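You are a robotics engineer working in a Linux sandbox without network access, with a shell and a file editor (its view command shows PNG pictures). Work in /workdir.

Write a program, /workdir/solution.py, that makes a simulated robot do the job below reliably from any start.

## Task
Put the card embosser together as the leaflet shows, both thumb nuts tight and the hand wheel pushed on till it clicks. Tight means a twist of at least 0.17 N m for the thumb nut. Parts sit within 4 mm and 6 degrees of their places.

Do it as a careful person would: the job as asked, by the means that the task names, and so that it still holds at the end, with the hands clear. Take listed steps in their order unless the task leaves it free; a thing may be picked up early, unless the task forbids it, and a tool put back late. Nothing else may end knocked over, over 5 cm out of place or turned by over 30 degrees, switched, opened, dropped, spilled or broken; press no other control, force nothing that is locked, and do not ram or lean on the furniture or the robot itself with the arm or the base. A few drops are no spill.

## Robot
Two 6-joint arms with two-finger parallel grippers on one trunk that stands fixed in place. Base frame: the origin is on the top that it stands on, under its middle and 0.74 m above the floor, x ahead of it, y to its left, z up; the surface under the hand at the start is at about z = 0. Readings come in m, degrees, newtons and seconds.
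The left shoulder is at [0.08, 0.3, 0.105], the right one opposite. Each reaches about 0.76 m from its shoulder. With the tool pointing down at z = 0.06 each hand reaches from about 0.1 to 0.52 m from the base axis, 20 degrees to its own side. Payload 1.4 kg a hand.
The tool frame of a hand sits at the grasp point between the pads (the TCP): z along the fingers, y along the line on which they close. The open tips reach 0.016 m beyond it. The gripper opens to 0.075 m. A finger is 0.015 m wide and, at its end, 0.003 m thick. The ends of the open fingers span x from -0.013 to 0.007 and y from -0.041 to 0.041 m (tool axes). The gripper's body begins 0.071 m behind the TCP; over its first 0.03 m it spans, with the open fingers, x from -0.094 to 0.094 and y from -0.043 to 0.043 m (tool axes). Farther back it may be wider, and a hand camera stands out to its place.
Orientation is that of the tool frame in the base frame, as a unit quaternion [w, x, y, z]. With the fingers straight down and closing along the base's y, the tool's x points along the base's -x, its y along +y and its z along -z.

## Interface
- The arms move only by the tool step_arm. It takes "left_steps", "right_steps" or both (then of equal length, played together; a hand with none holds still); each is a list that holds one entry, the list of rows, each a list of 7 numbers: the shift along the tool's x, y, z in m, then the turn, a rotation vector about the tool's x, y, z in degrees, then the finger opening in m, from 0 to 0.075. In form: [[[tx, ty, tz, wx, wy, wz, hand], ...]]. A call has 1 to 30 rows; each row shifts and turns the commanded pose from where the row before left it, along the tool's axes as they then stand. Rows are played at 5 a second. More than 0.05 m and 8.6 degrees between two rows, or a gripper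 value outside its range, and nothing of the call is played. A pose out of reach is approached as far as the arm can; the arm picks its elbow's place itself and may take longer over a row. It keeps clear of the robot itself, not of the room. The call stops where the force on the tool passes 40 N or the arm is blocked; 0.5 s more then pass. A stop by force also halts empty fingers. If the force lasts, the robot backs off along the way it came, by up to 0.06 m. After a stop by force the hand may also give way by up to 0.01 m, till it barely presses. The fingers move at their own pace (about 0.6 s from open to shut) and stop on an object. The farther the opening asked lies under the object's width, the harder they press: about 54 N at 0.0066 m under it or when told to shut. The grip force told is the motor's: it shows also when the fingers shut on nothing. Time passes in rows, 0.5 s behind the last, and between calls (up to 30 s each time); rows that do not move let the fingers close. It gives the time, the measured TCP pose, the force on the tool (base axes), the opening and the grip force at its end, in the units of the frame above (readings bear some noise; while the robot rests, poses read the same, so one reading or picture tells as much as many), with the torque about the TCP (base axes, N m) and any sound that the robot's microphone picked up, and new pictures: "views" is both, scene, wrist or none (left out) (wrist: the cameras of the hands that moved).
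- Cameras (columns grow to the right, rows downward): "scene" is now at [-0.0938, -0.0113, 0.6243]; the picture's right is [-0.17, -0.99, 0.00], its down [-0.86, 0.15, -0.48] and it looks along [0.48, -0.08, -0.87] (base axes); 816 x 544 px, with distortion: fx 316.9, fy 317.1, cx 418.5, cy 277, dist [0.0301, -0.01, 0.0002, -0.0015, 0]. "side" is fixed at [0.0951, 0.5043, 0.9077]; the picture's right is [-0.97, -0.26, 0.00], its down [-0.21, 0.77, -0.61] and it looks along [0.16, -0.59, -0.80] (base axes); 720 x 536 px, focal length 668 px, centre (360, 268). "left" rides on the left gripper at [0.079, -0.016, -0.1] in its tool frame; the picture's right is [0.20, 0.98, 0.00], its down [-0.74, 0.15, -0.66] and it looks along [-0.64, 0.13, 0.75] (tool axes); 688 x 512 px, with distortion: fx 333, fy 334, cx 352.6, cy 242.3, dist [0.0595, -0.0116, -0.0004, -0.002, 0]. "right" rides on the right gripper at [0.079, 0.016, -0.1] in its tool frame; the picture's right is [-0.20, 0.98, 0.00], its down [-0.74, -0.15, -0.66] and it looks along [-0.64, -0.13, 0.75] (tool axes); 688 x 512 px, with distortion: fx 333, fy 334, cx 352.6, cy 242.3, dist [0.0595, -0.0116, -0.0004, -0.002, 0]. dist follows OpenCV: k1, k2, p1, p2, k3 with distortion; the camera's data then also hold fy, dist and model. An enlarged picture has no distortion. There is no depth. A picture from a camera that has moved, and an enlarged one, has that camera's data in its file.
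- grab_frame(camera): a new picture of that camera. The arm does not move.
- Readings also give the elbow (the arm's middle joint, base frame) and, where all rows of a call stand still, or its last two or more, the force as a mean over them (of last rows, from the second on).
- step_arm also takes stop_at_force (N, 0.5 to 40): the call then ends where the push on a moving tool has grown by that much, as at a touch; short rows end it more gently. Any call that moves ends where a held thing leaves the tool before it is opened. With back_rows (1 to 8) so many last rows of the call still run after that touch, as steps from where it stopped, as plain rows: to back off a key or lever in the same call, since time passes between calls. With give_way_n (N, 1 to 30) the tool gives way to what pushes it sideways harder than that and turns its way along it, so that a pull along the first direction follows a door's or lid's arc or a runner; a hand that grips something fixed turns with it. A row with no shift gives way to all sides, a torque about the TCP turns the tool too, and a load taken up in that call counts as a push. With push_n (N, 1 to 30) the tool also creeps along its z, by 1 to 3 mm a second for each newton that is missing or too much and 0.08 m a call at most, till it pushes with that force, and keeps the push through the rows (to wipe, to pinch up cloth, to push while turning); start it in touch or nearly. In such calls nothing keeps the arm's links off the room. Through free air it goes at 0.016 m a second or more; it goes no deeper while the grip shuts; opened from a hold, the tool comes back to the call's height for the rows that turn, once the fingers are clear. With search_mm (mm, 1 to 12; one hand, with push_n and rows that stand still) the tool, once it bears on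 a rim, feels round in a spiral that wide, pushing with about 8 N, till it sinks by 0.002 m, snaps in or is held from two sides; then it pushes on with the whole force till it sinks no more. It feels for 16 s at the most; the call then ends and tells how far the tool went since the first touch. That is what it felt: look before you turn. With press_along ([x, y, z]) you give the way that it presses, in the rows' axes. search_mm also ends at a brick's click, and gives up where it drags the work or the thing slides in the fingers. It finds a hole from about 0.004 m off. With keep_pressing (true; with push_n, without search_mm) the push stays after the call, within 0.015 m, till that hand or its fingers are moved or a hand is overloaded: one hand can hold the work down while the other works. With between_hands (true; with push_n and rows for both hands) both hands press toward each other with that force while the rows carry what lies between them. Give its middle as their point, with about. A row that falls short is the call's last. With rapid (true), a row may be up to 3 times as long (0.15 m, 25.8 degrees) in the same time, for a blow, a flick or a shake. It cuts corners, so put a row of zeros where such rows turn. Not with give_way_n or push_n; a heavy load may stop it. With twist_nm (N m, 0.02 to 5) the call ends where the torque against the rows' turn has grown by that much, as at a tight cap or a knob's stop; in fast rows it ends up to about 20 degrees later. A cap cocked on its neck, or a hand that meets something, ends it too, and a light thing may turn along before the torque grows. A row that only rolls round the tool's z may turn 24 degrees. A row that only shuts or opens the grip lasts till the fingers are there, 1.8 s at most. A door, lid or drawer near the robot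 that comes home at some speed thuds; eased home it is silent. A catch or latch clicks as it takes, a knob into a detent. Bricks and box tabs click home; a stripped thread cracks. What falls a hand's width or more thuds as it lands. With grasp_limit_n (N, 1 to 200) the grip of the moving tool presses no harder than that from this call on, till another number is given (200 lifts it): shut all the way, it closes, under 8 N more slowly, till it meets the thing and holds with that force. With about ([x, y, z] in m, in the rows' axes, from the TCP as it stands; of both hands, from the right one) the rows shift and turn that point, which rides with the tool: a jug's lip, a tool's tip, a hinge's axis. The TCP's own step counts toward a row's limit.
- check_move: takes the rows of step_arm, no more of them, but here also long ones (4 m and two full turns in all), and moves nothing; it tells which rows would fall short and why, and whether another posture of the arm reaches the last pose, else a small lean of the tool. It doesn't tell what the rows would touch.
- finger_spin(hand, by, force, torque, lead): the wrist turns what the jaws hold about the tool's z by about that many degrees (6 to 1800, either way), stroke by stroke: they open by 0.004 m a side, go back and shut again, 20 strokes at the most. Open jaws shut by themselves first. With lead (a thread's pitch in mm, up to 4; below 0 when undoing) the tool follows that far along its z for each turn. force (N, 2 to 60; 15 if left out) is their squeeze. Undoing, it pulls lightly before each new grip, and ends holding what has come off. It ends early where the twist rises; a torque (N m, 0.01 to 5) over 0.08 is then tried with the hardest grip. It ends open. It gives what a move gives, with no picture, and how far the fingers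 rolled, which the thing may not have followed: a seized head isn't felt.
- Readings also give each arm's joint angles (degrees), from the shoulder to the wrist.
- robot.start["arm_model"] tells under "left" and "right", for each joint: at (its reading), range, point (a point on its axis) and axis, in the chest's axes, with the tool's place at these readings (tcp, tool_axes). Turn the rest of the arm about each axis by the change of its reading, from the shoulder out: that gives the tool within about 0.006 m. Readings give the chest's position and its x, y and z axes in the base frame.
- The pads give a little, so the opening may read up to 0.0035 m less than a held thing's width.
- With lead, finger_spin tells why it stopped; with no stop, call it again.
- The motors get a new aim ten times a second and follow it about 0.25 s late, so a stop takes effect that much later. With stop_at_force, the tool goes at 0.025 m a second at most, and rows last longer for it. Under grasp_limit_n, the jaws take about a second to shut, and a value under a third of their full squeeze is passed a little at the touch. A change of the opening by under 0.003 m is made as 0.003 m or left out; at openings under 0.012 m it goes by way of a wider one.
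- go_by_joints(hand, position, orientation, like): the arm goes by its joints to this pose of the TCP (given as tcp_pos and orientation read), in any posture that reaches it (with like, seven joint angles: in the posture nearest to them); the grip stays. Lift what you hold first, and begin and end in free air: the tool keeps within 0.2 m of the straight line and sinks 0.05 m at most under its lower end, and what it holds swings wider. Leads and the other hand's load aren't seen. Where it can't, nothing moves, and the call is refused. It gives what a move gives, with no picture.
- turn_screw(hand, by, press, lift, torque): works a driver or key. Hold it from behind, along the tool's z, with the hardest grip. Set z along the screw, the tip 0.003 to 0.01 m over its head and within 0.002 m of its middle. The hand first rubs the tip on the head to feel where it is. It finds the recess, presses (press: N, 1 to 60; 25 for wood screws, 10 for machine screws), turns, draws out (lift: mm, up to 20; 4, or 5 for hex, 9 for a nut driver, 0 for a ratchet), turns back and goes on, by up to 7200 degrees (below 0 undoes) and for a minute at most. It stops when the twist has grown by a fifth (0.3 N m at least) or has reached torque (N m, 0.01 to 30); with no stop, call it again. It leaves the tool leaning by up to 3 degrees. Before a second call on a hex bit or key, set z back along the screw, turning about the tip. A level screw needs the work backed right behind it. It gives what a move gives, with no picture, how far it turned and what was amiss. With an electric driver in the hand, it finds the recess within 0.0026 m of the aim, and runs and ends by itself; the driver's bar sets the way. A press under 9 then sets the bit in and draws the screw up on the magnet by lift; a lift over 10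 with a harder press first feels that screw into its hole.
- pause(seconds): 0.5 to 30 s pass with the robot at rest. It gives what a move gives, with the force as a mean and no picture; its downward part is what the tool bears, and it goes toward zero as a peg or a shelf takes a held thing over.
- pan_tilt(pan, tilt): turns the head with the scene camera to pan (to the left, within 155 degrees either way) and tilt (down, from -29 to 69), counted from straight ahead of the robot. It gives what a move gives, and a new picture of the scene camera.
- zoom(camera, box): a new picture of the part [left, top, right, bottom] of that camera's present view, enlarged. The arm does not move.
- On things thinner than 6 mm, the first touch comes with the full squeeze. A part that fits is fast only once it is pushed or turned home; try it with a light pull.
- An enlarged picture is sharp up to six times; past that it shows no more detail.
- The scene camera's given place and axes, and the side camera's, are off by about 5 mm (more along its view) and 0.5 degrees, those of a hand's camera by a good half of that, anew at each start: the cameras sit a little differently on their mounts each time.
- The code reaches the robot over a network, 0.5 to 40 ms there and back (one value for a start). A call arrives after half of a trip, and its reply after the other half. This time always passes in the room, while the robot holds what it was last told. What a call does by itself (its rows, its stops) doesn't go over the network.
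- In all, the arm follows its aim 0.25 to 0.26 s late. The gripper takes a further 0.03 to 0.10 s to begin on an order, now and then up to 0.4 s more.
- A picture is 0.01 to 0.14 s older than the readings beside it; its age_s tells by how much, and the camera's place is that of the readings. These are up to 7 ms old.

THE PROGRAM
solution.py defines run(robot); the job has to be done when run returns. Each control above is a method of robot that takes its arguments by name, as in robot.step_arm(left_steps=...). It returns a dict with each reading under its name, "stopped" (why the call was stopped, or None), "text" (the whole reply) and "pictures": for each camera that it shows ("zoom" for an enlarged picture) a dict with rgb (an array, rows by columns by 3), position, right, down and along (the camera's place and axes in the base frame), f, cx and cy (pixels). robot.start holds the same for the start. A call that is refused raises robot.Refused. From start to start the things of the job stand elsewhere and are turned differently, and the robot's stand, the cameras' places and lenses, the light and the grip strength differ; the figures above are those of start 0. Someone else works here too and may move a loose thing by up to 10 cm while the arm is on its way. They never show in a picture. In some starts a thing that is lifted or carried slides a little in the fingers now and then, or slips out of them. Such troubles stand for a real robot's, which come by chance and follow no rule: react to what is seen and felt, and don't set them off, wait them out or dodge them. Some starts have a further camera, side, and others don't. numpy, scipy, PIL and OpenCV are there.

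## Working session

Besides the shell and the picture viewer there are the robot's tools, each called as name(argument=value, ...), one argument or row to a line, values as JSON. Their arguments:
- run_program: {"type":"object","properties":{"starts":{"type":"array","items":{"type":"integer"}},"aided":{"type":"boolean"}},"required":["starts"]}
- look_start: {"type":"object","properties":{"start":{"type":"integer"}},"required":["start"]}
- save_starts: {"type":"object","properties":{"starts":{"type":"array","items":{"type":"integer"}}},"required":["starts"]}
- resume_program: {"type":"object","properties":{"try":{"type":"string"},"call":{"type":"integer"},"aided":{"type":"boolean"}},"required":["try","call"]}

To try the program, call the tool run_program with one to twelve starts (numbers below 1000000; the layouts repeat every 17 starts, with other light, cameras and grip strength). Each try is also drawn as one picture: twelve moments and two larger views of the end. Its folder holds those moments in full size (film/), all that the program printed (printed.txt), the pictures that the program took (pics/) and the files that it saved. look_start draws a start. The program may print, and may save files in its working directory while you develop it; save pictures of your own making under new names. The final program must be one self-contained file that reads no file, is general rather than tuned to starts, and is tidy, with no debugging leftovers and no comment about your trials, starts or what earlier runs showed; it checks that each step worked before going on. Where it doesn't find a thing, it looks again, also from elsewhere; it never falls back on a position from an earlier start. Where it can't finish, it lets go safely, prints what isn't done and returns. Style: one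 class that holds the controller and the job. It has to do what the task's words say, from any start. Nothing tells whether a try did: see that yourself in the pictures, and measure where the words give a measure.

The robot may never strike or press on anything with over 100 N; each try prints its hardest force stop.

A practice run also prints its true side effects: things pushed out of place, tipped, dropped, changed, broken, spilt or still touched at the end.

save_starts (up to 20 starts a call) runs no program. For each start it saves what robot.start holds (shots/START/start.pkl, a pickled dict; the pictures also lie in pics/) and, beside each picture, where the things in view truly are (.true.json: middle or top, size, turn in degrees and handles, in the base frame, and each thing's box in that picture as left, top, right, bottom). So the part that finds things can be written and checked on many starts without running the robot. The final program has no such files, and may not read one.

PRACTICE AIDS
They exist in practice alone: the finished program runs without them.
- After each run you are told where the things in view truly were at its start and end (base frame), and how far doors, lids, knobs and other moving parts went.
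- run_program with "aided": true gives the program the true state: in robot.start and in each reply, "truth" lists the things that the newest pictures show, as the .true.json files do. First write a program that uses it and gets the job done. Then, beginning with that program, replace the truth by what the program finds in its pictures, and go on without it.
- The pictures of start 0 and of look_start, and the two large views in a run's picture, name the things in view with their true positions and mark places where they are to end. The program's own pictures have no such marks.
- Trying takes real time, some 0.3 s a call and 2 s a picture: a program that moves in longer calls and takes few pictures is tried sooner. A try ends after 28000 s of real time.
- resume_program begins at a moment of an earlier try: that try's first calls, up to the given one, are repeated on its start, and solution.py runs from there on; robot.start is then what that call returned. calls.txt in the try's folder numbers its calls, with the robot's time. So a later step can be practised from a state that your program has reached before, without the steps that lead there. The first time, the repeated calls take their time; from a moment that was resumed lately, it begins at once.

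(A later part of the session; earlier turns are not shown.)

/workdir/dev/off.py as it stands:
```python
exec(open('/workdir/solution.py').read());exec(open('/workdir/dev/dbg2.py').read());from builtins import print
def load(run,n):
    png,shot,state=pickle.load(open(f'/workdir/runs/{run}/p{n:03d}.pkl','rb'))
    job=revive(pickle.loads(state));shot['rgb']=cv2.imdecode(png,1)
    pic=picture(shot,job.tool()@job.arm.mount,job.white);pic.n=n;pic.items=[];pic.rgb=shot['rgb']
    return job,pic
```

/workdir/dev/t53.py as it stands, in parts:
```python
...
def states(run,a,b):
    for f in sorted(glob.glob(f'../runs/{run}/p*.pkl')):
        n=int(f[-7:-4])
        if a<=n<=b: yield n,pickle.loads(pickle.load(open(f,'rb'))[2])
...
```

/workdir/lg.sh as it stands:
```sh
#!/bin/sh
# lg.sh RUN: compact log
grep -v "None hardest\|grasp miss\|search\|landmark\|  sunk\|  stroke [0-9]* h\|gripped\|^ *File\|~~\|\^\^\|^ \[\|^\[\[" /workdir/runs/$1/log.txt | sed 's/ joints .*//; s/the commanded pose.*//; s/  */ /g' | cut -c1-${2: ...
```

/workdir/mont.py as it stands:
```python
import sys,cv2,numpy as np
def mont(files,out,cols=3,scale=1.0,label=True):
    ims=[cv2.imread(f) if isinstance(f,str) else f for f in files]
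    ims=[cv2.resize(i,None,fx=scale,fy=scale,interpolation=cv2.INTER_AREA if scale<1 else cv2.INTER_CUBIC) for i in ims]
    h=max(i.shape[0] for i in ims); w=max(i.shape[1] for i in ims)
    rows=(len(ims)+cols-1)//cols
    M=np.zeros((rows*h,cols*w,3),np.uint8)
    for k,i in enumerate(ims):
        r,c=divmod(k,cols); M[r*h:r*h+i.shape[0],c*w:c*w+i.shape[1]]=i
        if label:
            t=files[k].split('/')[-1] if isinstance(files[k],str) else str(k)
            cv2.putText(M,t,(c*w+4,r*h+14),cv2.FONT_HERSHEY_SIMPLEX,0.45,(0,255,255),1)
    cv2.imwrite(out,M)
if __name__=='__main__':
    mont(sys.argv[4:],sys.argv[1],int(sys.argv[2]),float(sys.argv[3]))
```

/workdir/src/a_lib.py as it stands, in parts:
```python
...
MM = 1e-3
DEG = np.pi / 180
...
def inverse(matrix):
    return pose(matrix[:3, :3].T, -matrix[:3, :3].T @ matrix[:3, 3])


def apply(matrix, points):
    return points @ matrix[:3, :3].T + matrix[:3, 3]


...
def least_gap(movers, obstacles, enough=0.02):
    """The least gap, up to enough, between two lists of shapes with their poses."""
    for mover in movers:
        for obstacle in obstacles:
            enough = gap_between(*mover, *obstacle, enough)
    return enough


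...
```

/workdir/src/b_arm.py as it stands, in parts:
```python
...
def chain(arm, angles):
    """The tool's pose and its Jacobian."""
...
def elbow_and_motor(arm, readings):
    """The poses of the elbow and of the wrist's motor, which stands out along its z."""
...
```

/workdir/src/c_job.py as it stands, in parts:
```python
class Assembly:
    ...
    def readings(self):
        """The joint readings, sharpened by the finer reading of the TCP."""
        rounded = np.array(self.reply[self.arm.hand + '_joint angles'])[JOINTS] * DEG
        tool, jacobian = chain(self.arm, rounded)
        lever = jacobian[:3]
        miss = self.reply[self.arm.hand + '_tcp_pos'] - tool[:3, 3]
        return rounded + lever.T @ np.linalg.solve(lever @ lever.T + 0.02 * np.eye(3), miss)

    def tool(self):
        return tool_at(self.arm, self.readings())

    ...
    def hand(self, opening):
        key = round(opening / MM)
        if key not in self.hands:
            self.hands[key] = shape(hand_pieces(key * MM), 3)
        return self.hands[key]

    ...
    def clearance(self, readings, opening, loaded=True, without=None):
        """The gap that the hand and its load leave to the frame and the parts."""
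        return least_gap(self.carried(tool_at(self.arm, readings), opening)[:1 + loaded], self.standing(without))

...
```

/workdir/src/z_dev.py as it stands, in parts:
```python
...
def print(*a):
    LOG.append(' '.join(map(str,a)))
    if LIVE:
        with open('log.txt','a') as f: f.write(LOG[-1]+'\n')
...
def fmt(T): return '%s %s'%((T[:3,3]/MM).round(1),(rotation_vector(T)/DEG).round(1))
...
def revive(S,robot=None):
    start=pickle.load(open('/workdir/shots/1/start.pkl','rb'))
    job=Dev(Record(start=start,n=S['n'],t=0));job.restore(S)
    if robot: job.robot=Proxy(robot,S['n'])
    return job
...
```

View /workdir/v/a.png

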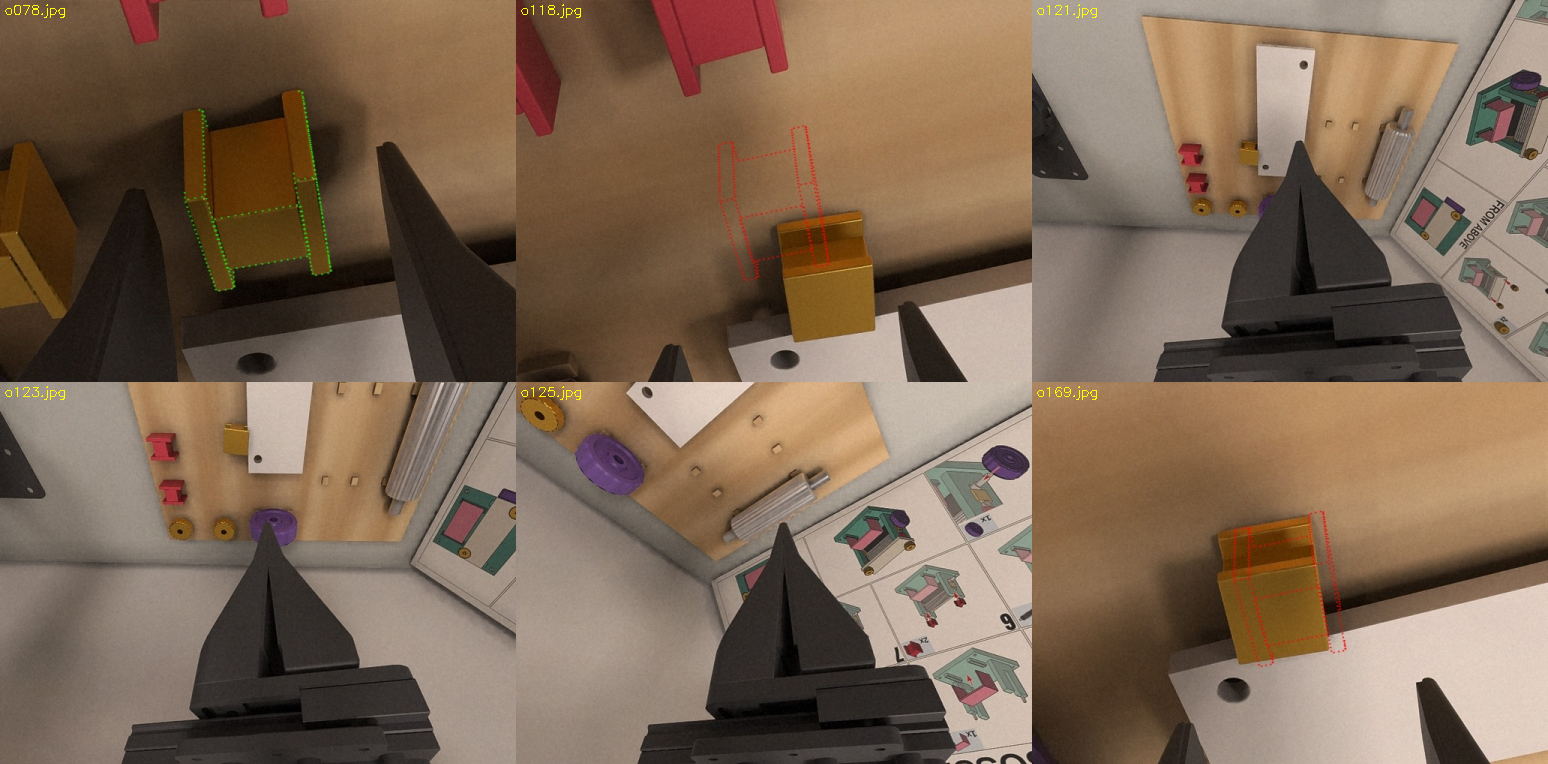

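```bash
cd /workdir && for d in runs/0*_start*; do [ -f $d/log.txt ] && grep -H -A1 "left the tool" $d/log.txt | sed 's/runs.//; s/.log.txt//' | cut -c1-140 | tr '\n' ' ' | sed 's/step_arm stopped//g; s/(right hand): the held thing left the tool;//g' | grep . ; done; cat runs/044_start50/printed.txt | tail -30
```

```text
044_start45:  ! 77  in row 5  the commanded pose is now the measured one stopped  044_start45-Trying again: the bearing block has left the fingers. 
044_start50:  ! 81  in row 5  the commanded pose is now the measured one stopped  044_start50-Trying again: the bearing block has left the fingers. 
044_start55:  ! 85  in row 3  the commanded pose is now the measured one stopped  044_start55-Trying again: the bearing block has left the fingers. 
044_start62:  ! 84  in row 5  the commanded pose is now the measured one stopped  044_start62-Trying again: the bearing block has left the fingers. -- 044_start62:  ! 622  in row 5  the commanded pose is now the measured one stopped 044_start62-Trying again: the hand wheel has left the fingers. 
044_start64:  ! 253  in row 6  the commanded pose is now the measured one stopped 044_start64-Trying again: the bridge plate has left the fingers. 
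044_start65:  ! 113  in row 1  the commanded pose is now the measured one stopped 044_start65-Trying again: the bearing block has left the fingers. 
EXC RuntimeError("the bearing block can't be fitted")
== call 252 t 515 real 482 end unfitted ['bearing block', 'fluted roller']
```

```bash
cd /workdir && sed -n 76,84p runs/044_start50/calls.txt | cut -c1-600; ./lg.sh 044_start53 | tail -40; ./lg.sh 044_start65 | tail -40
```

```text
76 177.2 s zoom
77 183.9 s step_arm
78 183.9 s zoom
79 185.2 s step_arm
80 186.8 s step_arm
81 188.6 s step_arm
82 189.3 s go_by_joints
83 190.1 s step_arm
84 191.1 s step_arm
 stage -0.4 ('[ 3. 0. 20.8] [ 0. 15. 0.]', '[193.3 -51.5 0.1] [ 0. 0. -60.5]')
Trying again: the fingers don't get to the thumb nut.
== call 501 t 1344 real 952 thumb nut
 plan thumb nut ease -0.7 [ 3. 0. 20.8] [ 0. 15. 0.] [ 197. -407.4 4.3] [-0.2 0.4 14.8]
 stage -0.7 ('[ 3. 0. 20.8] [ 0. 15. 0.]', '[193.3 -51.5 0.1] [ 0. 0. -60.5]')
Trying again: the fingers don't get to the thumb nut.
== call 514 t 1404 real 1005 thumb nut
 plan thumb nut ease -0.8 [ 3. 0. 20.8] [ 0. 15. 0.] [ 196.8 -407.4 4.4] [-0.1 0.3 14.8]
 stage -0.8 ('[ 3. 0. 20.8] [ 0. 15. 0.]', '[193.3 -51.5 0.1] [ 0. 0. -60.5]')
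Trying again: the fingers don't get to the thumb nut.
== call 527 t 1465 real 1068 thumb nut
 plan thumb nut ease -0.6 [ 3. 0. 20.8] [ 0. 15. 0.] [ 197. -407.1 4.4] [-0.2 0.4 14.8]
 stage -0.6 ('[ 3. 0. 20.8] [ 0. 15. 0.]', '[193.3 -51.5 0.1] [ 0. 0. -60.5]')
== call 530 t 1497 real 1115 thumb nut
 plan thumb nut ease -2.4 [ 2. 0. 21.] [ 0. 10. 0.] [ 196. -407.1 2.2] [-0.1 0.2 14.8]
 stage -2.4 ('[ 2. 0. 21.] [ 0. 10. 0.]', '[193.3 -51.5 0.1] [ 0. 0. -60.5]')
Trying again: the thumb nut is out of reach.
== call 530 t 1497 real 1143 thumb nut
 plan thumb nut ease -0.2 [ 3. 0. 20.8] [ 0. 15. 0.] [ 199. -403.3 4.3] [-0. 0. -0.3]
 stage -0.2 ('[ 3. 0. 20.8] [ 0. 15. 0.]', '[193.3 -51.5 0.1] [ 0. 0. -60.5]')
Trying again: the fingers don't get to the thumb nut.
== call 546 t 1595 real 1206 thumb nut
 plan thumb nut ease -0.7 [ 3. 0. 20.8] [ 0. 15. 0.] [ 197. -407.2 4.1] [-0.1 0.3 14.8]
 stage -0.7 ('[ 3. 0. 20.8] [ 0. 15. 0.]', '[193.3 -51.5 0.1] [ 0. 0. -60.5]')
== call 549 t 1626 real 1242 thumb nut
 plan thumb nut ease -2.5 [ 2. 0. 21.] [ 0. 10. 0.] [ 196.5 -407.2 1.1] [-0.1 0.1 14.8]
 stage -2.5 ('[ 2. 0. 21.] [ 0. 10. 0.]', '[193.3 -51.5 0.1] [ 0. 0. -60.5]')
Trying again: the thumb nut is out of reach.
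== call 549 t 1626 real 1268 thumb nut
 plan thumb nut ease -0.2 [ 3. 0. 20.8] [ 0. 15. 0.] [ 199. -401.3 4.8] [-0. 0. -0.3]
 stage 0.2 ('[ 2. 0. 21.] [ 0. 10. 0.]', '[193.3 -51.5 0.1] [ 0. 0. -60.5]')
Trying again: the fingers don't get to the thumb nut.
Traceback (most recent call last):
RuntimeError: the thumb nut can't be fitted

== call 565 t 1722 real 1327 end
 plan thumb nut ease 0.1 [-5.8 0. 19.6] [ 0. -30. 0.] [ 200.4 -402. 5.8] [ 0.5 0.5 -90.2]
 stage 0.6 ('[ 3. 0. 20.8] [ 0. 15. 0.]', '[191.5 -55.1 -0. ] [ 0. 0. -60.4]')
Trying again: the fingers don't get to the thumb nut.
== call 513 t 1340 real 962 thumb nut
 plan thumb nut ease 0.1 [-5.8 0. 19.6] [ 0. -30. 0.] [ 200.2 -404.6 4.6] [ -0.7 0.3 -90.2]
 stage 0.1 ('[-5.8 0. 19.6] [ 0. -30. 0.]', '[191.5 -55.1 -0. ] [ 0. 0. 14.6]')
 ! 518 step_arm stopped in row 4 (right hand): the force on the tool passed its limit at 40 N (the readings are from after the stop); 
Trying again: the arm has run into something.
== call 518 t 1372 real 1004 thumb nut
 moored [ 0.04 0.2 -0.02 0.08 -0.04 0.01]
 plan thumb nut ease 0.1 [-5.8 0. 19.6] [ 0. -30. 0.] [ 200.6 -402.5 6.4] [ 0.2 0.4 -90.2]
 stage 1.1 ('[ 3. 0. 20.8] [ 0. 15. 0.]', '[191.5 -55.1 -0. ] [ 0. 0. -60.4]')
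 ! 523 step_arm stopped in row 3 (right hand): the force on the tool passed its limit at 40 N (the readings are from after the stop); 
Trying again: the arm has run into something.
== call 523 t 1405 real 1046 thumb nut
 moored [ 0.11 0. -0. -0. -0.01 0. ]
 plan thumb nut ease 0.1 [-5.8 0. 19.6] [ 0. -30. 0.] [ 200.4 -402. 5.9] [ 0.4 0.6 -90.2]
 stage 0.6 ('[ 3. 0. 20.8] [ 0. 15. 0.]', '[191.5 -55.1 -0. ] [ 0. 0. -60.4]')
 ! 529 step_arm stopped in row 3 (right hand): the force on the tool passed its limit at 40 N (the readings are from after the stop); 
Trying again: the arm has run into something.
== call 529 t 1440 real 1093 thumb nut
 moored [ 0.18 0. 0. -0. 0.03 -0. ]
 plan thumb nut ease 0.1 [-5.8 0. 19.6] [ 0. -30. 0.] [ 200.6 -402.1 5.9] [ 0.4 0.6 -90.2]
 stage 0.7 ('[ 3. 0. 20.8] [ 0. 15. 0.]', '[191.5 -55.1 -0. ] [ 0. 0. -60.4]')
 ! 532 step_arm stopped in row 2 (right hand): the force on the tool passed its limit at 40 N (the readings are from after the stop); 
Trying again: the arm has run into something.
== call 532 t 1471 real 1130 thumb nut
 moored [ 0.18 0.02 -0.17 0.18 -0.08 0. ]
 plan thumb nut ease 0.1 [-5.8 0. 19.6] [ 0. -30. 0.] [ 200.6 -402.1 5.9] [ 0.4 0.6 -90.2]
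 stage 0.7 ('[ 3. 0. 20.8] [ 0. 15. 0.]', '[191.5 -55.1 -0. ] [ 0. 0. -60.4]')
 ! 535 step_arm stopped in row 4 (right hand): the force on the tool passed its limit at 40 N (the readings are from after the stop); 
Trying again: the arm has run into something.
Traceback (most recent call last):
RuntimeError: the thumb nut can't be fitted

== call 535 t 1503 real 1168 end
```

```bash
cd /workdir && ls runs | grep "^04[234]" | tr '\n' ' '; echo; for r in 043_start45 044_start45; do echo "-- $r"; grep -v "search" runs/$r/log.txt | awk '/bearing block/{f=1} f' | head -16 | cut -c1-220; done; for r in 044_start55 044_start62 044_start65 044_start64; do echo "-- $r"; grep -B5 -A8 "left the tool" runs/$r/log.txt | grep -v search | cut -c1-180; done
```

```text
042_start19 042_start22 042_start23 042_start28 042_start30 042_start31 043_start19 043_start22 043_start23 043_start31 043_start42 043_start43 043_start44 043_start45 043_start46 043_start49 043_start50 043_start52 044_start31 044_start43 044_start45 044_start50 044_start53 044_start55 044_start58 044_start61 044_start62 044_start63 044_start64 044_start65 
-- 043_start45
== call 98 t 223 real 206 bearing block
  plan bearing block ease 3.6 [-1.9  0.  26.5] [  0. -10.   0.] [ 231.5 -352.     2.4] [ -0.7   0.3 -10.7]
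  grasp miss [ 0.06  1.2  -3.37] [-0.1  -0.04  0.61]
  grasp miss [-0.31  0.64 -1.36] [ 0.59 -0.25 -0.03]
  gripped 0.0186 52.7
  line up 113 height 3.6 off [-0.45 -0.81  0.25] joints [-0.21  0.33 -0.17  0.21 -0.03 -0.1 ] grip [ 3.3  0.1 28. ] [   0.  -168.5    1.5]
  line up 115 height 3.5 off [-0.28 -1.02  0.22] joints [-0.07  0.15  0.06  0.1   0.01 -0.04] grip [ 3.2  0.1 28.2] [  -0.1 -168.4    1.5]
  line up 117 height 6.8 off [0.16 0.86 0.48] joints [ 0.06  0.01 -0.19 -0.03  0.02  0.06] grip [ 3.8  0.2 26.8] [   0.1 -169.2    1.4]
  line up 119 height 4.2 off [0.18 0.69 0.31] joints [-0.04 -0.13  0.07 -0.02 -0.1   0.41] grip [ 3.3  0.1 28. ] [   0.2 -168.5    1.2]
  line up 121 height 4.2 off [0.27 0.05 0.29] joints [ 0.02 -0.07  0.18 -0.2   0.03  0.03] grip [ 3.3  0.1 28. ] [   0.1 -168.7    1.1]
  seen in 7.7
  down 2.0 [1.9, 1.0, 0.6]
  seen down 0.0
  placed 130 [('1.00 0.40', '[ 0.8 -0.7 -0.1] [-0.4  0.7  0.5]'), ('1.00 0.41', '[ 0.3 -0.7  0.5] [-0.3  0.8  0.5]')]
== call 130 t 301 real 246 bearing block
  plan bearing block ease 3.6 [-1.9  0.  26.5] [  0. -10.   0.] [ 239.  -307.     1.5] [ -0.9   0.1 -10.5]
-- 044_start45
== call 68 t 162 real 222 bearing block
  plan bearing block ease 3.9 [-1.   0.  26.7] [ 0. -5.  0.] [ 231.4 -352.2    2.1] [ -0.    0.  -10.9]
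  grasp miss [-0.5 -1.8 -3.4] [0.1 0.5 0. ]
  grasp miss [ 0.  -0.7  1.1] [-0.1  0.2  0. ]
  gripped 0.0186 38.5
  ! 77 step_arm stopped in row 5 (right hand): the held thing left the tool; the commanded pose is now the measured one stopped in row 5 (right hand): the held thing left the tool; the commanded pose is now the measured 
Trying again: the bearing block has left the fingers.
== call 77 t 180 real 232 bearing block
  moored [ 0.02  0.01  0.11  0.09 -0.02 -0.1 ]
  plan bearing block ease 3.6 [-1.9  0.  26.5] [  0. -10.   0.] [ 238.2 -305.9    1.2] [-0.   0.  -9.6]
  grasp miss [-0.1 -1.  -3.4] [0.4 0.4 0.1]
  grasp miss [0.4 0.5 0.8] [-0.1  0.  -0. ]
  gripped 0.0186 40.5
  line up 99 height 5.0 off [ 0.48 -0.26  0.58] joints [-0.    0.12 -0.09  0.01  0.04  0.3 ] grip [ 2.3 -0.2 25.9] [   0.4 -168.5   -0.4]
  seen in 6.4
  down 3.8 [0.0, -0.2, -0.4]
-- 044_start55
== call 75 t 176 real 236 bearing block
  plan bearing block ease 3.6 [-1.9  0.  26.5] [  0. -10.   0.] [ 285.3 -385.4    3.4] [-0.   0.  10.5]
  grasp miss [ 3.2  1.6 -2.3] [-0.2  0.5  0.1]
  grasp miss [-0.6  0.3 -0.2] [-0.1 -0.1 -0. ]
  gripped 0.0185 57.9
  ! 85 step_arm stopped in row 3 (right hand): the held thing left the tool; the commanded pose is now the measured one stopped in row 3 (right hand): the held thing left the tool;
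Trying again: the bearing block has left the fingers.
== call 85 t 195 real 246 bearing block
  moored [-0.02  0.01  0.03  0.02 -0.09 -0.  ]
  plan bearing block ease 3.6 [-1.9  0.  26.5] [  0. -10.   0.] [ 286.5 -383.1    3.4] [-0.   0.  13.1]
  grasp miss [ 2.8  2.5 -3.1] [-0.8  0.3  0.3]
  grasp miss [ 0.9 -0.7  0.4] [-0.   0.1  0. ]
  gripped 0.0185 43.7
-- 044_start62
  plan bearing block ease 3.6 [-1.9  0.  26.5] [  0. -10.   0.] [ 237.3 -304.     1.3] [ -0.   -0.  -10.3]
  grasp miss [-1.6  0.5 -2.5] [0.2 0.  0.5]
  grasp miss [-1.7  1.4 -0. ] [-0.2 -0.4  0.3]
  grasp miss [ 1.  -0.2  0.7] [-0.   0.3  0.1]
  gripped 0.0187 38.9
  ! 84 step_arm stopped in row 5 (right hand): the held thing left the tool; the commanded pose is now the measured one stopped in row 5 (right hand): the held thing left the tool;
Trying again: the bearing block has left the fingers.
== call 84 t 201 real 242 bearing block
  moored [-0.1  -0.07  0.03  0.08 -0.1  -0.1 ]
  plan bearing block ease 3.6 [-1.9  0.  26.5] [  0. -10.   0.] [ 240.  -302.9    1.4] [ -0.    0.  -34.3]
  grasp miss [-1.8  1.5 -1.8] [-0.1  0.2 -0.2]
  grasp miss [-1.3 -0.4  1. ] [ 0.2 -0.1 -0. ]
  gripped 0.0184 39.6
--
  plan hand wheel ease 3.1 [0.  1.3 7.6] [-7.9  7.9 89.8] [ 282.2 -386.7   30.9] [-0.  -0.  -9.9]
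  grasp miss [-0.6 -0.8 -2. ] [-0.6 -0.1 -0.1]
  grasp miss [-1.8  0.2  2.5] [-0.3  0.  -0.1]
  grasp miss [0.1 0.7 0.5] [-0.1 -0.1  0.1]
  gripped 0.05 52.0
  ! 622 step_arm stopped in row 5 (right hand): the held thing left the tool; the commanded pose is now the measured one stopped in row 5 (right hand): the held thing left the tool
Trying again: the hand wheel has left the fingers.
== call 622 t 1638 real 1010 hand wheel
  moored [ 0.01  0.01  0.1  -0.1  -0.01 -0.  ]
  plan hand wheel ease 3.1 [0.  1.3 7.6] [-7.9  7.9 89.8] [ 279.5 -383.5   30.6] [ 0.   0.  -9.6]
  grasp miss [ 0.5 -1.1 -3. ] [-0.2 -0.2 -0.1]
  grasp miss [ 0.8 -0.2  1.1] [-0.1  0.  -0.2]
  gripped 0.0508 52.4
-- 044_start65
  plan bearing block ease -0.4 [ 4.7  0.  25.7] [ 0. 25.  0.] [ 248.2 -309.6    3. ] [-0.   0.   0.2]
  stage 2.0 ('[-1.   0.  26.7] [ 0. -5.  0.]', '[191.5 -55.1  -0. ] [ 0.   0.  -0.4]')
  grasp miss [ 1.9  0.3 -3.1] [0.  0.7 0.6]
  grasp miss [-0.2 -0.8  0.3] [-0.   0.   0.1]
  gripped 0.0184 55.0
  ! 113 step_arm stopped in row 1 (right hand): the held thing left the tool; the commanded pose is now the measured one stopped in row 1 (right hand): the held thing left the tool
Trying again: the bearing block has left the fingers.
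== call 113 t 262 real 289 bearing block
  moored [-0.08  0.11 -0.05  0.05 -0.01  0.  ]
  plan bearing block ease -2.5 [-2.9  0.  26.3] [  0. -15.   0.] [ 253.9 -306.6    2.2] [-0.   0.  -1.4]
  stage 2.0 ('[-1.   0.  26.7] [ 0. -5.  0.]', '[191.5 -55.1  -0. ] [ 0.   0.  -0.4]')
  grasp miss [ 2.2  1.8 -3.6] [-0.3  0.6  0.4]
  grasp miss [0.1 0.2 0.5] [0.1 0.1 0.1]
-- 044_start64
== call 243 t 525 real 453 bridge plate
  plan bridge plate ease 4.0 [ -0.  -19.7  13.6] [ 7.9 -7.9 89.8] [ 312.9 -193.3   11.6] [-0.  -0.  -0.2]
  grasp miss [ 0.6  2.6 -4. ] [-0.4  0.1  0.5]
  grasp miss [-0.7 -0.4  0.6] [-0.   0.2 -0.3]
  gripped 0.0515 55.8
  ! 253 step_arm stopped in row 6 (right hand): the held thing left the tool; the commanded pose is now the measured one stopped in row 6 (right hand): the held thing left the tool
Trying again: the bridge plate has left the fingers.
== call 253 t 545 real 463 bridge plate
  moored [ 0.08 -0.01  0.01  0.02 -0.09  0.  ]
  plan bridge plate ease 4.0 [ -0.  -19.7  13.6] [ 7.9 -7.9 89.8] [ 319.3 -195.3   11.7] [-0.   0.   4.1]
  grasp miss [ 0.7  0.9 -4.6] [-0.1 -0.2 -0.2]
  grasp miss [ 0.5 -0.3 -1. ] [ 0.1  0.1 -0.1]
  gripped 0.0515 55.4
```

```bash
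cd /workdir && grep -v search runs/044_start53/log.txt | awk '/== call 4[6-9]/{f=1} f' | head -24 | cut -c1-200; ls runs/044_start53/o4[7-9]* runs/044_start65/o5[0-2]* | tr '\n' ' '; cat dev/t53.py | head -20
```

```text
== call 476 t 1230 real 855 thumb nut
  plan thumb nut ease -0.8 [ 3.   0.  20.8] [ 0. 15.  0.] [ 196.7 -404.8    3.5] [ 0.   0.  -0.3]
  stage -0.8 ('[ 3.   0.  20.8] [ 0. 15.  0.]', '[193.3 -51.5   0.1] [  0.    0.  -60.5]')
  grasp miss [ 2.3  4.6 -1.6] [-0.5  0.4  0.1]
  grasp miss [0.9 3.7 1. ] [-0.9  0.1 -0. ]
  grasp miss [ 0.4  3.  -0.1] [-0.8  0.2  0.2]
  grasp miss [-0.3  3.2  0.5] [-0.9 -0.1  0.1]
Trying again: the fingers don't get to the thumb nut.
== call 488 t 1289 real 905 thumb nut
  plan thumb nut ease -0.4 [ 3.   0.  20.8] [ 0. 15.  0.] [ 196.2 -406.9    4.8] [-0.1  0.4 14.8]
  stage -0.4 ('[ 3.   0.  20.8] [ 0. 15.  0.]', '[193.3 -51.5   0.1] [  0.    0.  -60.5]')
  grasp miss [ 4.5  3.5 -4.1] [-0.5  0.6  0.2]
  grasp miss [ 3.1  3.6 -1.1] [-0.7  0.5  0.1]
  grasp miss [2.2 3.5 0.1] [-0.8  0.5  0.2]
  grasp miss [2.1 3.7 0.2] [-0.9  0.4 -0.1]
Trying again: the fingers don't get to the thumb nut.
== call 501 t 1344 real 952 thumb nut
  plan thumb nut ease -0.7 [ 3.   0.  20.8] [ 0. 15.  0.] [ 197.  -407.4    4.3] [-0.2  0.4 14.8]
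  stage -0.7 ('[ 3.   0.  20.8] [ 0. 15.  0.]', '[193.3 -51.5   0.1] [  0.    0.  -60.5]')
  grasp miss [ 3.3  3.1 -5.9] [-0.5 -0.  -0.3]
  grasp miss [ 1.6  3.1 -1.8] [-0.7  0.1 -0.1]
  grasp miss [ 1.3  3.6 -1.1] [-1.1  0.4 -0. ]
  grasp miss [1.  3.4 0.1] [-1.1  0.2 -0.5]
Trying again: the fingers don't get to the thumb nut.
runs/044_start53/o473.jpg runs/044_start53/o476.jpg runs/044_start53/o478.jpg runs/044_start53/o481.jpg runs/044_start53/o483.jpg runs/044_start53/o485.jpg runs/044_start53/o487.jpg runs/044_start53/o491.jpg runs/044_start53/o494.jpg runs/044_start53/o496.jpg runs/044_start53/o498.jpg runs/044_start65/o503.jpg runs/044_start65/o506.jpg runs/044_start65/o508.jpg runs/044_start65/o510.jpg runs/044_start65/o512.jpg runs/044_start65/o516.jpg runs/044_start65/o522.jpg runs/044_start65/o527.jpg exec(open('/workdir/dev/off.py').read())
def states(run,a,b):
    for f in sorted(glob.glob(f'../runs/{run}/p*.pkl')):
        n=int(f[-7:-4])
        if a<=n<=b: yield n,pickle.loads(pickle.load(open(f,'rb'))[2])
if __name__=='__main__':
  for run,a,b in (('042_start23',205,258),):
    for n,S in states(run,a,b): print(n,fmt(S['frame']['pose']),S['held'],np.round(S['reply']['right_tcp_pos'],3))
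  for run,a,b in (('042_start31',178,200),('042_start19',168,182),('042_start22',592,603)):
    j=None
    for n,S in states(run,a,b):
        if j is None: j=revive(S)
        j.reply=S['reply'];r=j.readings();T=j.tool();R=chain(j.arm,r)[0];P=j.hand(.038).probes
        W=apply(inverse(j.site)@T,P);k=W[:,1].argmin()
        print(run,n,'hand min y from site %.1f'%(W[k,1]/MM),'raw %.1f'%(apply(R,P)[:,1].min()/MM),(P[k]/MM).round(),'z %.0f'%(W[k,2]/MM),S['reply']['right_contact_force'],'motor %.0f'%(apply(inverse(j.site)@elbow_and_motor(j.arm,r)[1],j.bulges[1].probes)[:,1].min()/MM),(r/DEG).round())
```

```bash
cd /workdir && python3 mont.py v/a.png 3 0.75 runs/044_start53/o478.jpg runs/044_start53/o483.jpg runs/044_start53/o487.jpg runs/044_start65/o512.jpg runs/044_start65/o516.jpg runs/044_start65/o522.jpg; cd dev; cat > t60.py <<'E'
exec(open('t53.py').read().split("if __name__")[0])
for run,a,b in (('044_start53',478,498),('044_start65',503,527)):
    for n,S in states(run,a,b):
        j=revive(S);r=j.readings();T=j.tool();e,m=elbow_and_motor(j.arm,r);o=j.arm.opening
        raw=chain(j.arm,r)[0]
        print(run,n,(r/DEG).round(),'d',((r-j.arm.goal)/DEG).round(1),'tool',(T[:3,3]/MM).round(),'F',S['reply']['right_contact_force'],
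          'col %.1f'%(least_gap([(j.hand(o),raw)],[(j.columns,np.eye(4))])/MM),'coltrue %.1f'%(least_gap([(j.hand(o),T)],[(j.columns,np.eye(4))])/MM),
          'room',[round(least_gap([mv],[(j.room,j.site)])/MM,1) for mv in [(j.hand(o),T)]+list(zip(j.bulges,[e,m,T]))],'parts %.1f'%(j.clearance(r,o,False,j.parts[9])/MM))
    print('site',fmt(j.site),j.arm.offset/DEG,j.arm.limits/DEG)
E
python3 t60.py
```

```text
044_start53 478 [-20.  -2. 123.  74.  97. -34.] d [ 0.6  0.3  0.2  0.9 -0.   0.5] tool [ 196. -401.   74.] F [0.6, -0.4, 0.1] col 20.0 coltrue 20.0 room [np.float64(6.3), 20.0, np.float64(4.6), 20.0] parts 20.0
044_start53 481 [-20.   2. 130.  62.  97. -34.] d [ 0.4 -0.1  0.4  0.3 -0.   0.6] tool [ 197. -402.   27.] F [0.7, 0.8, 1.1] col 20.0 coltrue 20.0 room [np.float64(5.2), 20.0, np.float64(2.5), 20.0] parts 0.9
044_start53 483 [-20.   3. 130.  61.  96. -35.] d [ 0.2  0.   0.2  0.5 -0.8  0.3] tool [ 197. -402.   24.] F [-1.2, 0.0, 0.1] col 20.0 coltrue 20.0 room [np.float64(4.7), 20.0, np.float64(0.8), 20.0] parts -1.4
044_start53 485 [-20.   3. 130.  62.  96. -35.] d [ 0.   0.3 -0.2  0.6 -0.6  0.3] tool [ 198. -403.   25.] F [-0.1, 1.4, -0.2] col 20.0 coltrue 20.0 room [np.float64(3.9), 20.0, np.float64(-0.1), 20.0] parts -0.8
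044_start53 487 [-20.   3. 130.  61.  96. -35.] d [ 0.1  0.   0.   0.4 -0.6  0.3] tool [ 199. -403.   25.] F [-0.1, 2.6, 0.8] col 20.0 coltrue 20.0 room [np.float64(3.7), 20.0, np.float64(-0.1), 20.0] parts -0.7
044_start53 491 [-20.  -1. 123.  73.  96. -35.] d [ 0.2  0.4  0.3 -0.7 -1.1  0.1] tool [ 201. -403.   72.] F [-1.3, 4.3, -3.5] col 20.0 coltrue 20.0 room [np.float64(3.5), 20.0, np.float64(-0.3), 20.0] parts 20.0
044_start53 494 [-20.   2. 130.  63.  97. -34.] d [ 0.2 -0.2 -0.3  1.4 -0.2  0.5] tool [ 196. -404.   30.] F [0.7, 5.1, 5.4] col 20.0 coltrue 20.0 room [np.float64(3.4), 20.0, np.float64(0.4), 20.0] parts 3.2
044_start53 496 [-21.   3. 130.  62.  97. -35.] d [ 0.1 -0.3  0.1  1.1 -0.3  0.4] tool [ 196. -404.   27.] F [-1.0, 4.7, 2.0] col 20.0 coltrue 20.0 room [np.float64(3.4), 20.0, np.float64(0.2), 20.0] parts 0.8
044_start53 498 [-21.   3. 130.  62.  97. -35.] d [ 0.1  0.1  0.1  0.7 -0.4  0.5] tool [ 197. -404.   26.] F [0.6, 3.6, 0.5] col 20.0 coltrue 20.0 room [np.float64(3.4), 20.0, np.float64(-0.1), 20.0] parts -0.8
site [338.6 -17.6   0.1] [ 0.   0.  -0.5] [ 0.      0.1911 -0.2489 -1.2398  1.9229  0.6212] [[-148.  -88.    2.  -88.    2. -118.]
 [ 173.  118.  175.   88.  178.  118.]]
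044_start65 503 [-20. -32. 138.  65. 114.  69.] d [ 1.  -0.4 -0.6  2.7 -0.6  0.9] tool [ 195. -389.   78.] F [0.6, 9.9, 6.8] col 20.0 coltrue 20.0 room [np.float64(7.1), 20.0, 20.0, 20.0] parts 20.0
044_start65 506 [-20. -29. 148.  52. 114.  70.] d [ 1.  -0.3 -0.5  2.4 -0.6  1.5] tool [ 198. -390.   30.] F [0.6, 10.1, 7.3] col 20.0 coltrue 20.0 room [np.float64(7.1), 20.0, 20.0, 20.0] parts 20.0
044_start65 508 [-19. -28. 149.  51. 115.  70.] d [ 0.7 -0.3 -0.   1.9 -0.5  1.1] tool [ 196. -390.   25.] F [1.1, 6.1, 2.2] col 20.0 coltrue 20.0 room [np.float64(7.3), 20.0, 20.0, 20.0] parts 20.0
044_start65 510 [-20. -29. 149.  51. 114.  70.] d [ 0.4 -0.4 -0.1  1.7 -1.1  0.7] tool [ 197. -389.   25.] F [0.5, 9.8, 3.3] col 20.0 coltrue 20.0 room [np.float64(7.0), 20.0, 20.0, 20.0] parts 20.0
044_start65 512 [-20. -28. 149.  51. 114.  70.] d [ 0.5 -0.2 -0.4  2.7 -1.7  1.1] tool [ 196. -389.   25.] F [0.0, 18.0, 7.2] col 20.0 coltrue 20.0 room [np.float64(6.6), 20.0, 20.0, 20.0] parts 20.0
044_start65 516 [-21. -29. 141.  61. 112.  69.] d [-0.6  1.8  2.5 -0.5 -4.1  0.3] tool [ 194. -385.   56.] F [2.0, 9.7, -4.1] col 20.0 coltrue 20.0 room [np.float64(3.9), 20.0, 20.0, 20.0] parts 20.0
044_start65 522 [-20. -31. 138.  65. 114.  69.] d [ 0.8 -0.5 -0.2  2.5 -0.8  0.9] tool [ 195. -390.   76.] F [0.6, 8.6, 7.0] col 19.5 coltrue 20.0 room [np.float64(7.0), 20.0, 20.0, 20.0] parts 20.0
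044_start65 527 [-20. -31. 138.  65. 115.  70.] d [ 1.1 -0.  -0.7  2.9 -0.4  1.1] tool [ 195. -390.   78.] F [0.3, 10.6, 8.2] col 20.0 coltrue 20.0 room [np.float64(7.0), 20.0, 20.0, 20.0] parts 20.0
site [336.7 -21.1  -0. ] [ 0.   0.  -0.4] [ 0.      0.2539 -0.0887 -0.8218  2.4056 -1.5152] [[-148.  -88.    2.  -88.    2. -118.]
 [ 173.  118.  175.   88.  178.  118.]]
```

View /workdir/v/a.png

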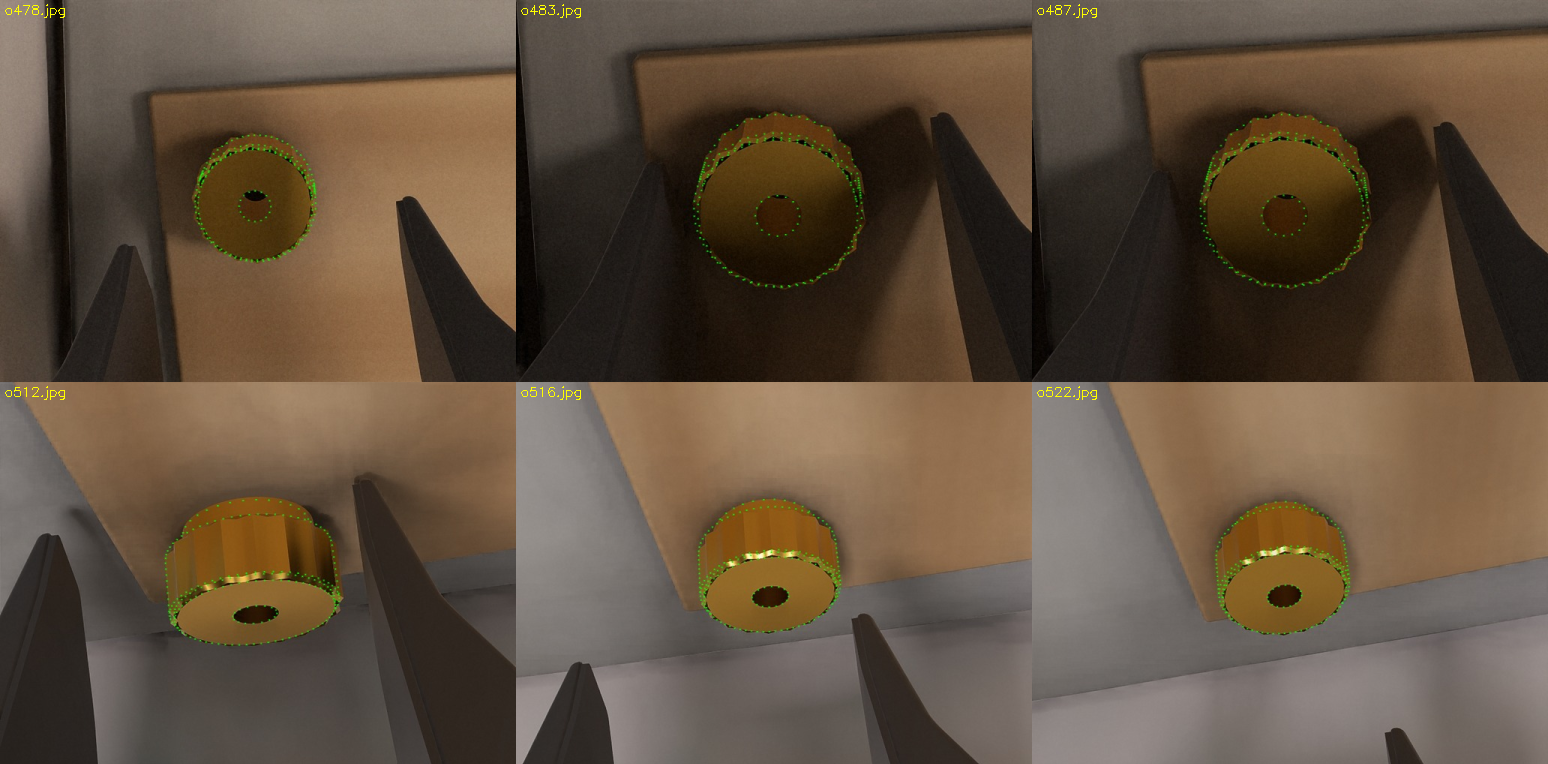

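```bash
cd /workdir/dev; cat > t61.py <<'E'
exec(open('t53.py').read().split("if __name__")[0])
for run,a,b in (('044_start53',478,498),('044_start65',470,527),('044_start64',515,530)):
    for n,S in states(run,a,b):
        j=revive(S);r=j.readings();T=j.tool();o=j.arm.opening
        P=j.hand(o).probes;W=apply(inverse(j.site)@T,P);k=W[:,1].argmin()
        print(run,n,(r/DEG).round(),'F',S['reply']['right_contact_force'],S['reply']['right_moment'],'min y %.1f'%(W[k,1]/MM),(P[k]/MM).round(),'z %.0f'%(W[k,2]/MM),'axes y',T[1,:3].round(2),'wrist',(apply(inverse(j.site),elbow_and_motor(j.arm,r)[1][:3,3])/MM).round())
E
python3 t61.py; cd ..; python3 mont.py v/a.png 2 1 runs/044_start65/film/*1[01]* start0/pics/000_scene.png start0/pics/000_side.png; ls runs/044_start65/film
```

```text
044_start53 478 [-20.  -2. 123.  74.  97. -34.] F [0.6, -0.4, 0.1] [-0.01, 0.06, 0.0] min y -428.7 [ 15. -46. -60.] z 135 axes y [-0.25  0.97 -0.06] wrist [ -17. -375.  213.]
044_start53 481 [-20.   2. 130.  62.  97. -34.] F [0.7, 0.8, 1.1] [-0.01, 0.03, -0.01] min y -429.8 [ 15. -46. -60.] z 88 axes y [-0.24  0.97 -0.06] wrist [ -18. -377.  166.]
044_start53 483 [-20.   3. 130.  61.  96. -35.] F [-1.2, 0.0, 0.1] [-0.06, -0.08, 0.01] min y -430.3 [ 15. -46. -60.] z 85 axes y [-0.25  0.97 -0.05] wrist [ -18. -378.  164.]
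044_start53 485 [-20.   3. 130.  62.  96. -35.] F [-0.1, 1.4, -0.2] [-0.12, -0.03, 0.03] min y -431.1 [ 15. -46. -60.] z 86 axes y [-0.24  0.97 -0.05] wrist [ -16. -379.  164.]
044_start53 487 [-20.   3. 130.  61.  96. -35.] F [-0.1, 2.6, 0.8] [-0.23, -0.04, 0.11] min y -431.3 [ 15. -46. -60.] z 86 axes y [-0.24  0.97 -0.05] wrist [ -17. -379.  165.]
044_start53 491 [-20.  -1. 123.  73.  96. -35.] F [-1.3, 4.3, -3.5] [-0.13, 0.04, 0.09] min y -431.5 [ 15. -46. -60.] z 132 axes y [-0.25  0.97 -0.05] wrist [ -15. -379.  212.]
044_start53 494 [-20.   2. 130.  63.  97. -34.] F [0.7, 5.1, 5.4] [-0.42, -0.02, 0.15] min y -431.6 [ 15. -46. -60.] z 91 axes y [-0.24  0.97 -0.06] wrist [ -18. -379.  169.]
044_start53 496 [-21.   3. 130.  62.  97. -35.] F [-1.0, 4.7, 2.0] [-0.34, -0.11, 0.07] min y -431.6 [ 15. -46. -60.] z 88 axes y [-0.24  0.97 -0.06] wrist [ -18. -379.  166.]
044_start53 498 [-21.   3. 130.  62.  97. -35.] F [0.6, 3.6, 0.5] [-0.33, -0.04, 0.12] min y -431.6 [ 15. -46. -60.] z 86 axes y [-0.24  0.97 -0.06] wrist [ -17. -379.  164.]
044_start65 475 [ 42.  15.  85.  75.  80. -52.] F [1.0, -0.1, 0.6] [0.02, 0.01, 0.05] min y -180.1 [  98.   33. -114.] z 225 axes y [-0.98 -0.1   0.16] wrist [ 12. -19. 302.]
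044_start65 478 [41. 21. 72. 85. 87. 81.] F [-3.2, -1.7, -1.9] [0.01, -0.05, 0.03] min y -119.6 [-120.  -43. -188.] z 347 axes y [0.62 0.79 0.04] wrist [ 30. -12. 328.]
044_start65 480 [-19. -31. 139.  64. 115.  70.] F [0.4, 2.5, 2.4] [-0.34, 0.06, -0.16] min y -427.5 [-93. -46. -50.] z 162 axes y [ 0.87  0.   -0.49] wrist [ -97. -340.  245.]
044_start65 486 [-19. -31. 138.  65. 115.  70.] F [0.8, 7.2, 4.8] [-0.87, 0.18, -0.3] min y -427.8 [-93. -46. -50.] z 166 axes y [ 0.88 -0.   -0.48] wrist [ -98. -342.  249.]
044_start65 492 [-20. -31. 138.  64. 114.  70.] F [-2.3, 11.3, 3.2] [-1.43, -0.04, -0.45] min y -428.1 [-120.  -41. -100.] z 221 axes y [ 0.88 -0.01 -0.47] wrist [ -98. -343.  250.]
044_start65 497 [-20. -31. 138.  65. 115.  69.] F [0.8, 11.0, 9.3] [-1.51, 0.41, -0.52] min y -427.9 [-93. -46. -50.] z 168 axes y [ 0.88 -0.   -0.48] wrist [ -99. -342.  252.]
044_start65 503 [-20. -32. 138.  65. 114.  69.] F [0.6, 9.9, 6.8] [-1.29, 0.3, -0.41] min y -427.9 [-120.  -41. -100.] z 223 axes y [ 0.88  0.   -0.47] wrist [ -99. -342.  251.]
044_start65 506 [-20. -29. 148.  52. 114.  70.] F [0.6, 10.1, 7.3] [-1.33, 0.39, -0.37] min y -427.9 [-120.   41. -100.] z 175 axes y [ 0.88 -0.01 -0.47] wrist [ -98. -342.  204.]
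044_start65 508 [-19. -28. 149.  51. 115.  70.] F [1.1, 6.1, 2.2] [-0.86, 0.1, -0.23] min y -427.6 [-93. -46. -50.] z 114 axes y [ 0.88 -0.01 -0.48] wrist [ -98. -342.  198.]
044_start65 510 [-20. -29. 149.  51. 114.  70.] F [0.5, 9.8, 3.3] [-1.05, 0.2, -0.33] min y -428.0 [-120.  -41. -100.] z 171 axes y [ 0.88 -0.   -0.47] wrist [ -98. -343.  199.]
044_start65 512 [-20. -28. 149.  51. 114.  70.] F [0.0, 18.0, 7.2] [-2.16, 0.21, -0.56] min y -428.4 [-120.   41. -100.] z 168 axes y [ 0.88 -0.01 -0.47] wrist [ -97. -343.  198.]
044_start65 516 [-21. -29. 141.  61. 112.  69.] F [2.0, 9.7, -4.1] [-0.62, -0.11, -0.35] min y -431.1 [-120.  -41. -100.] z 199 axes y [ 0.9  -0.01 -0.43] wrist [ -96. -348.  229.]
044_start65 522 [-20. -31. 138.  65. 114.  69.] F [0.6, 8.6, 7.0] [-1.27, 0.29, -0.4] min y -428.0 [-120.  -41. -100.] z 222 axes y [ 0.88 -0.   -0.47] wrist [-100. -342.  250.]
044_start65 527 [-20. -31. 138.  65. 115.  70.] F [0.3, 10.6, 8.2] [-1.45, 0.36, -0.45] min y -428.0 [-120.  -41. -100.] z 224 axes y [ 0.88 -0.   -0.47] wrist [ -98. -342.  251.]
044_start64 517 [ 47.  40.  44.  86.  71. -59.] F [0.4, 0.1, 4.4] [-0.01, 0.02, 0.01] min y -73.5 [  98.   35. -112.] z 217 axes y [-0.88 -0.33  0.34] wrist [ 49.  73. 326.]
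044_start64 530 [ 47.  37.  46.  85.  71. -57.] F [-4.1, -3.8, -3.2] [0.05, 0.0, -0.02] min y -78.4 [  98.   33. -114.] z 232 axes y [-0.88 -0.3   0.36] wrist [ 38.  66. 344.]
00_0s.png
01_58s.png
02_111s.png
03_166s.png
04_237s.png
05_339s.png
06_473s.png
07_660s.png
08_911s.png
09_1071s.png
10_1277s.png
11_1503s.png
```

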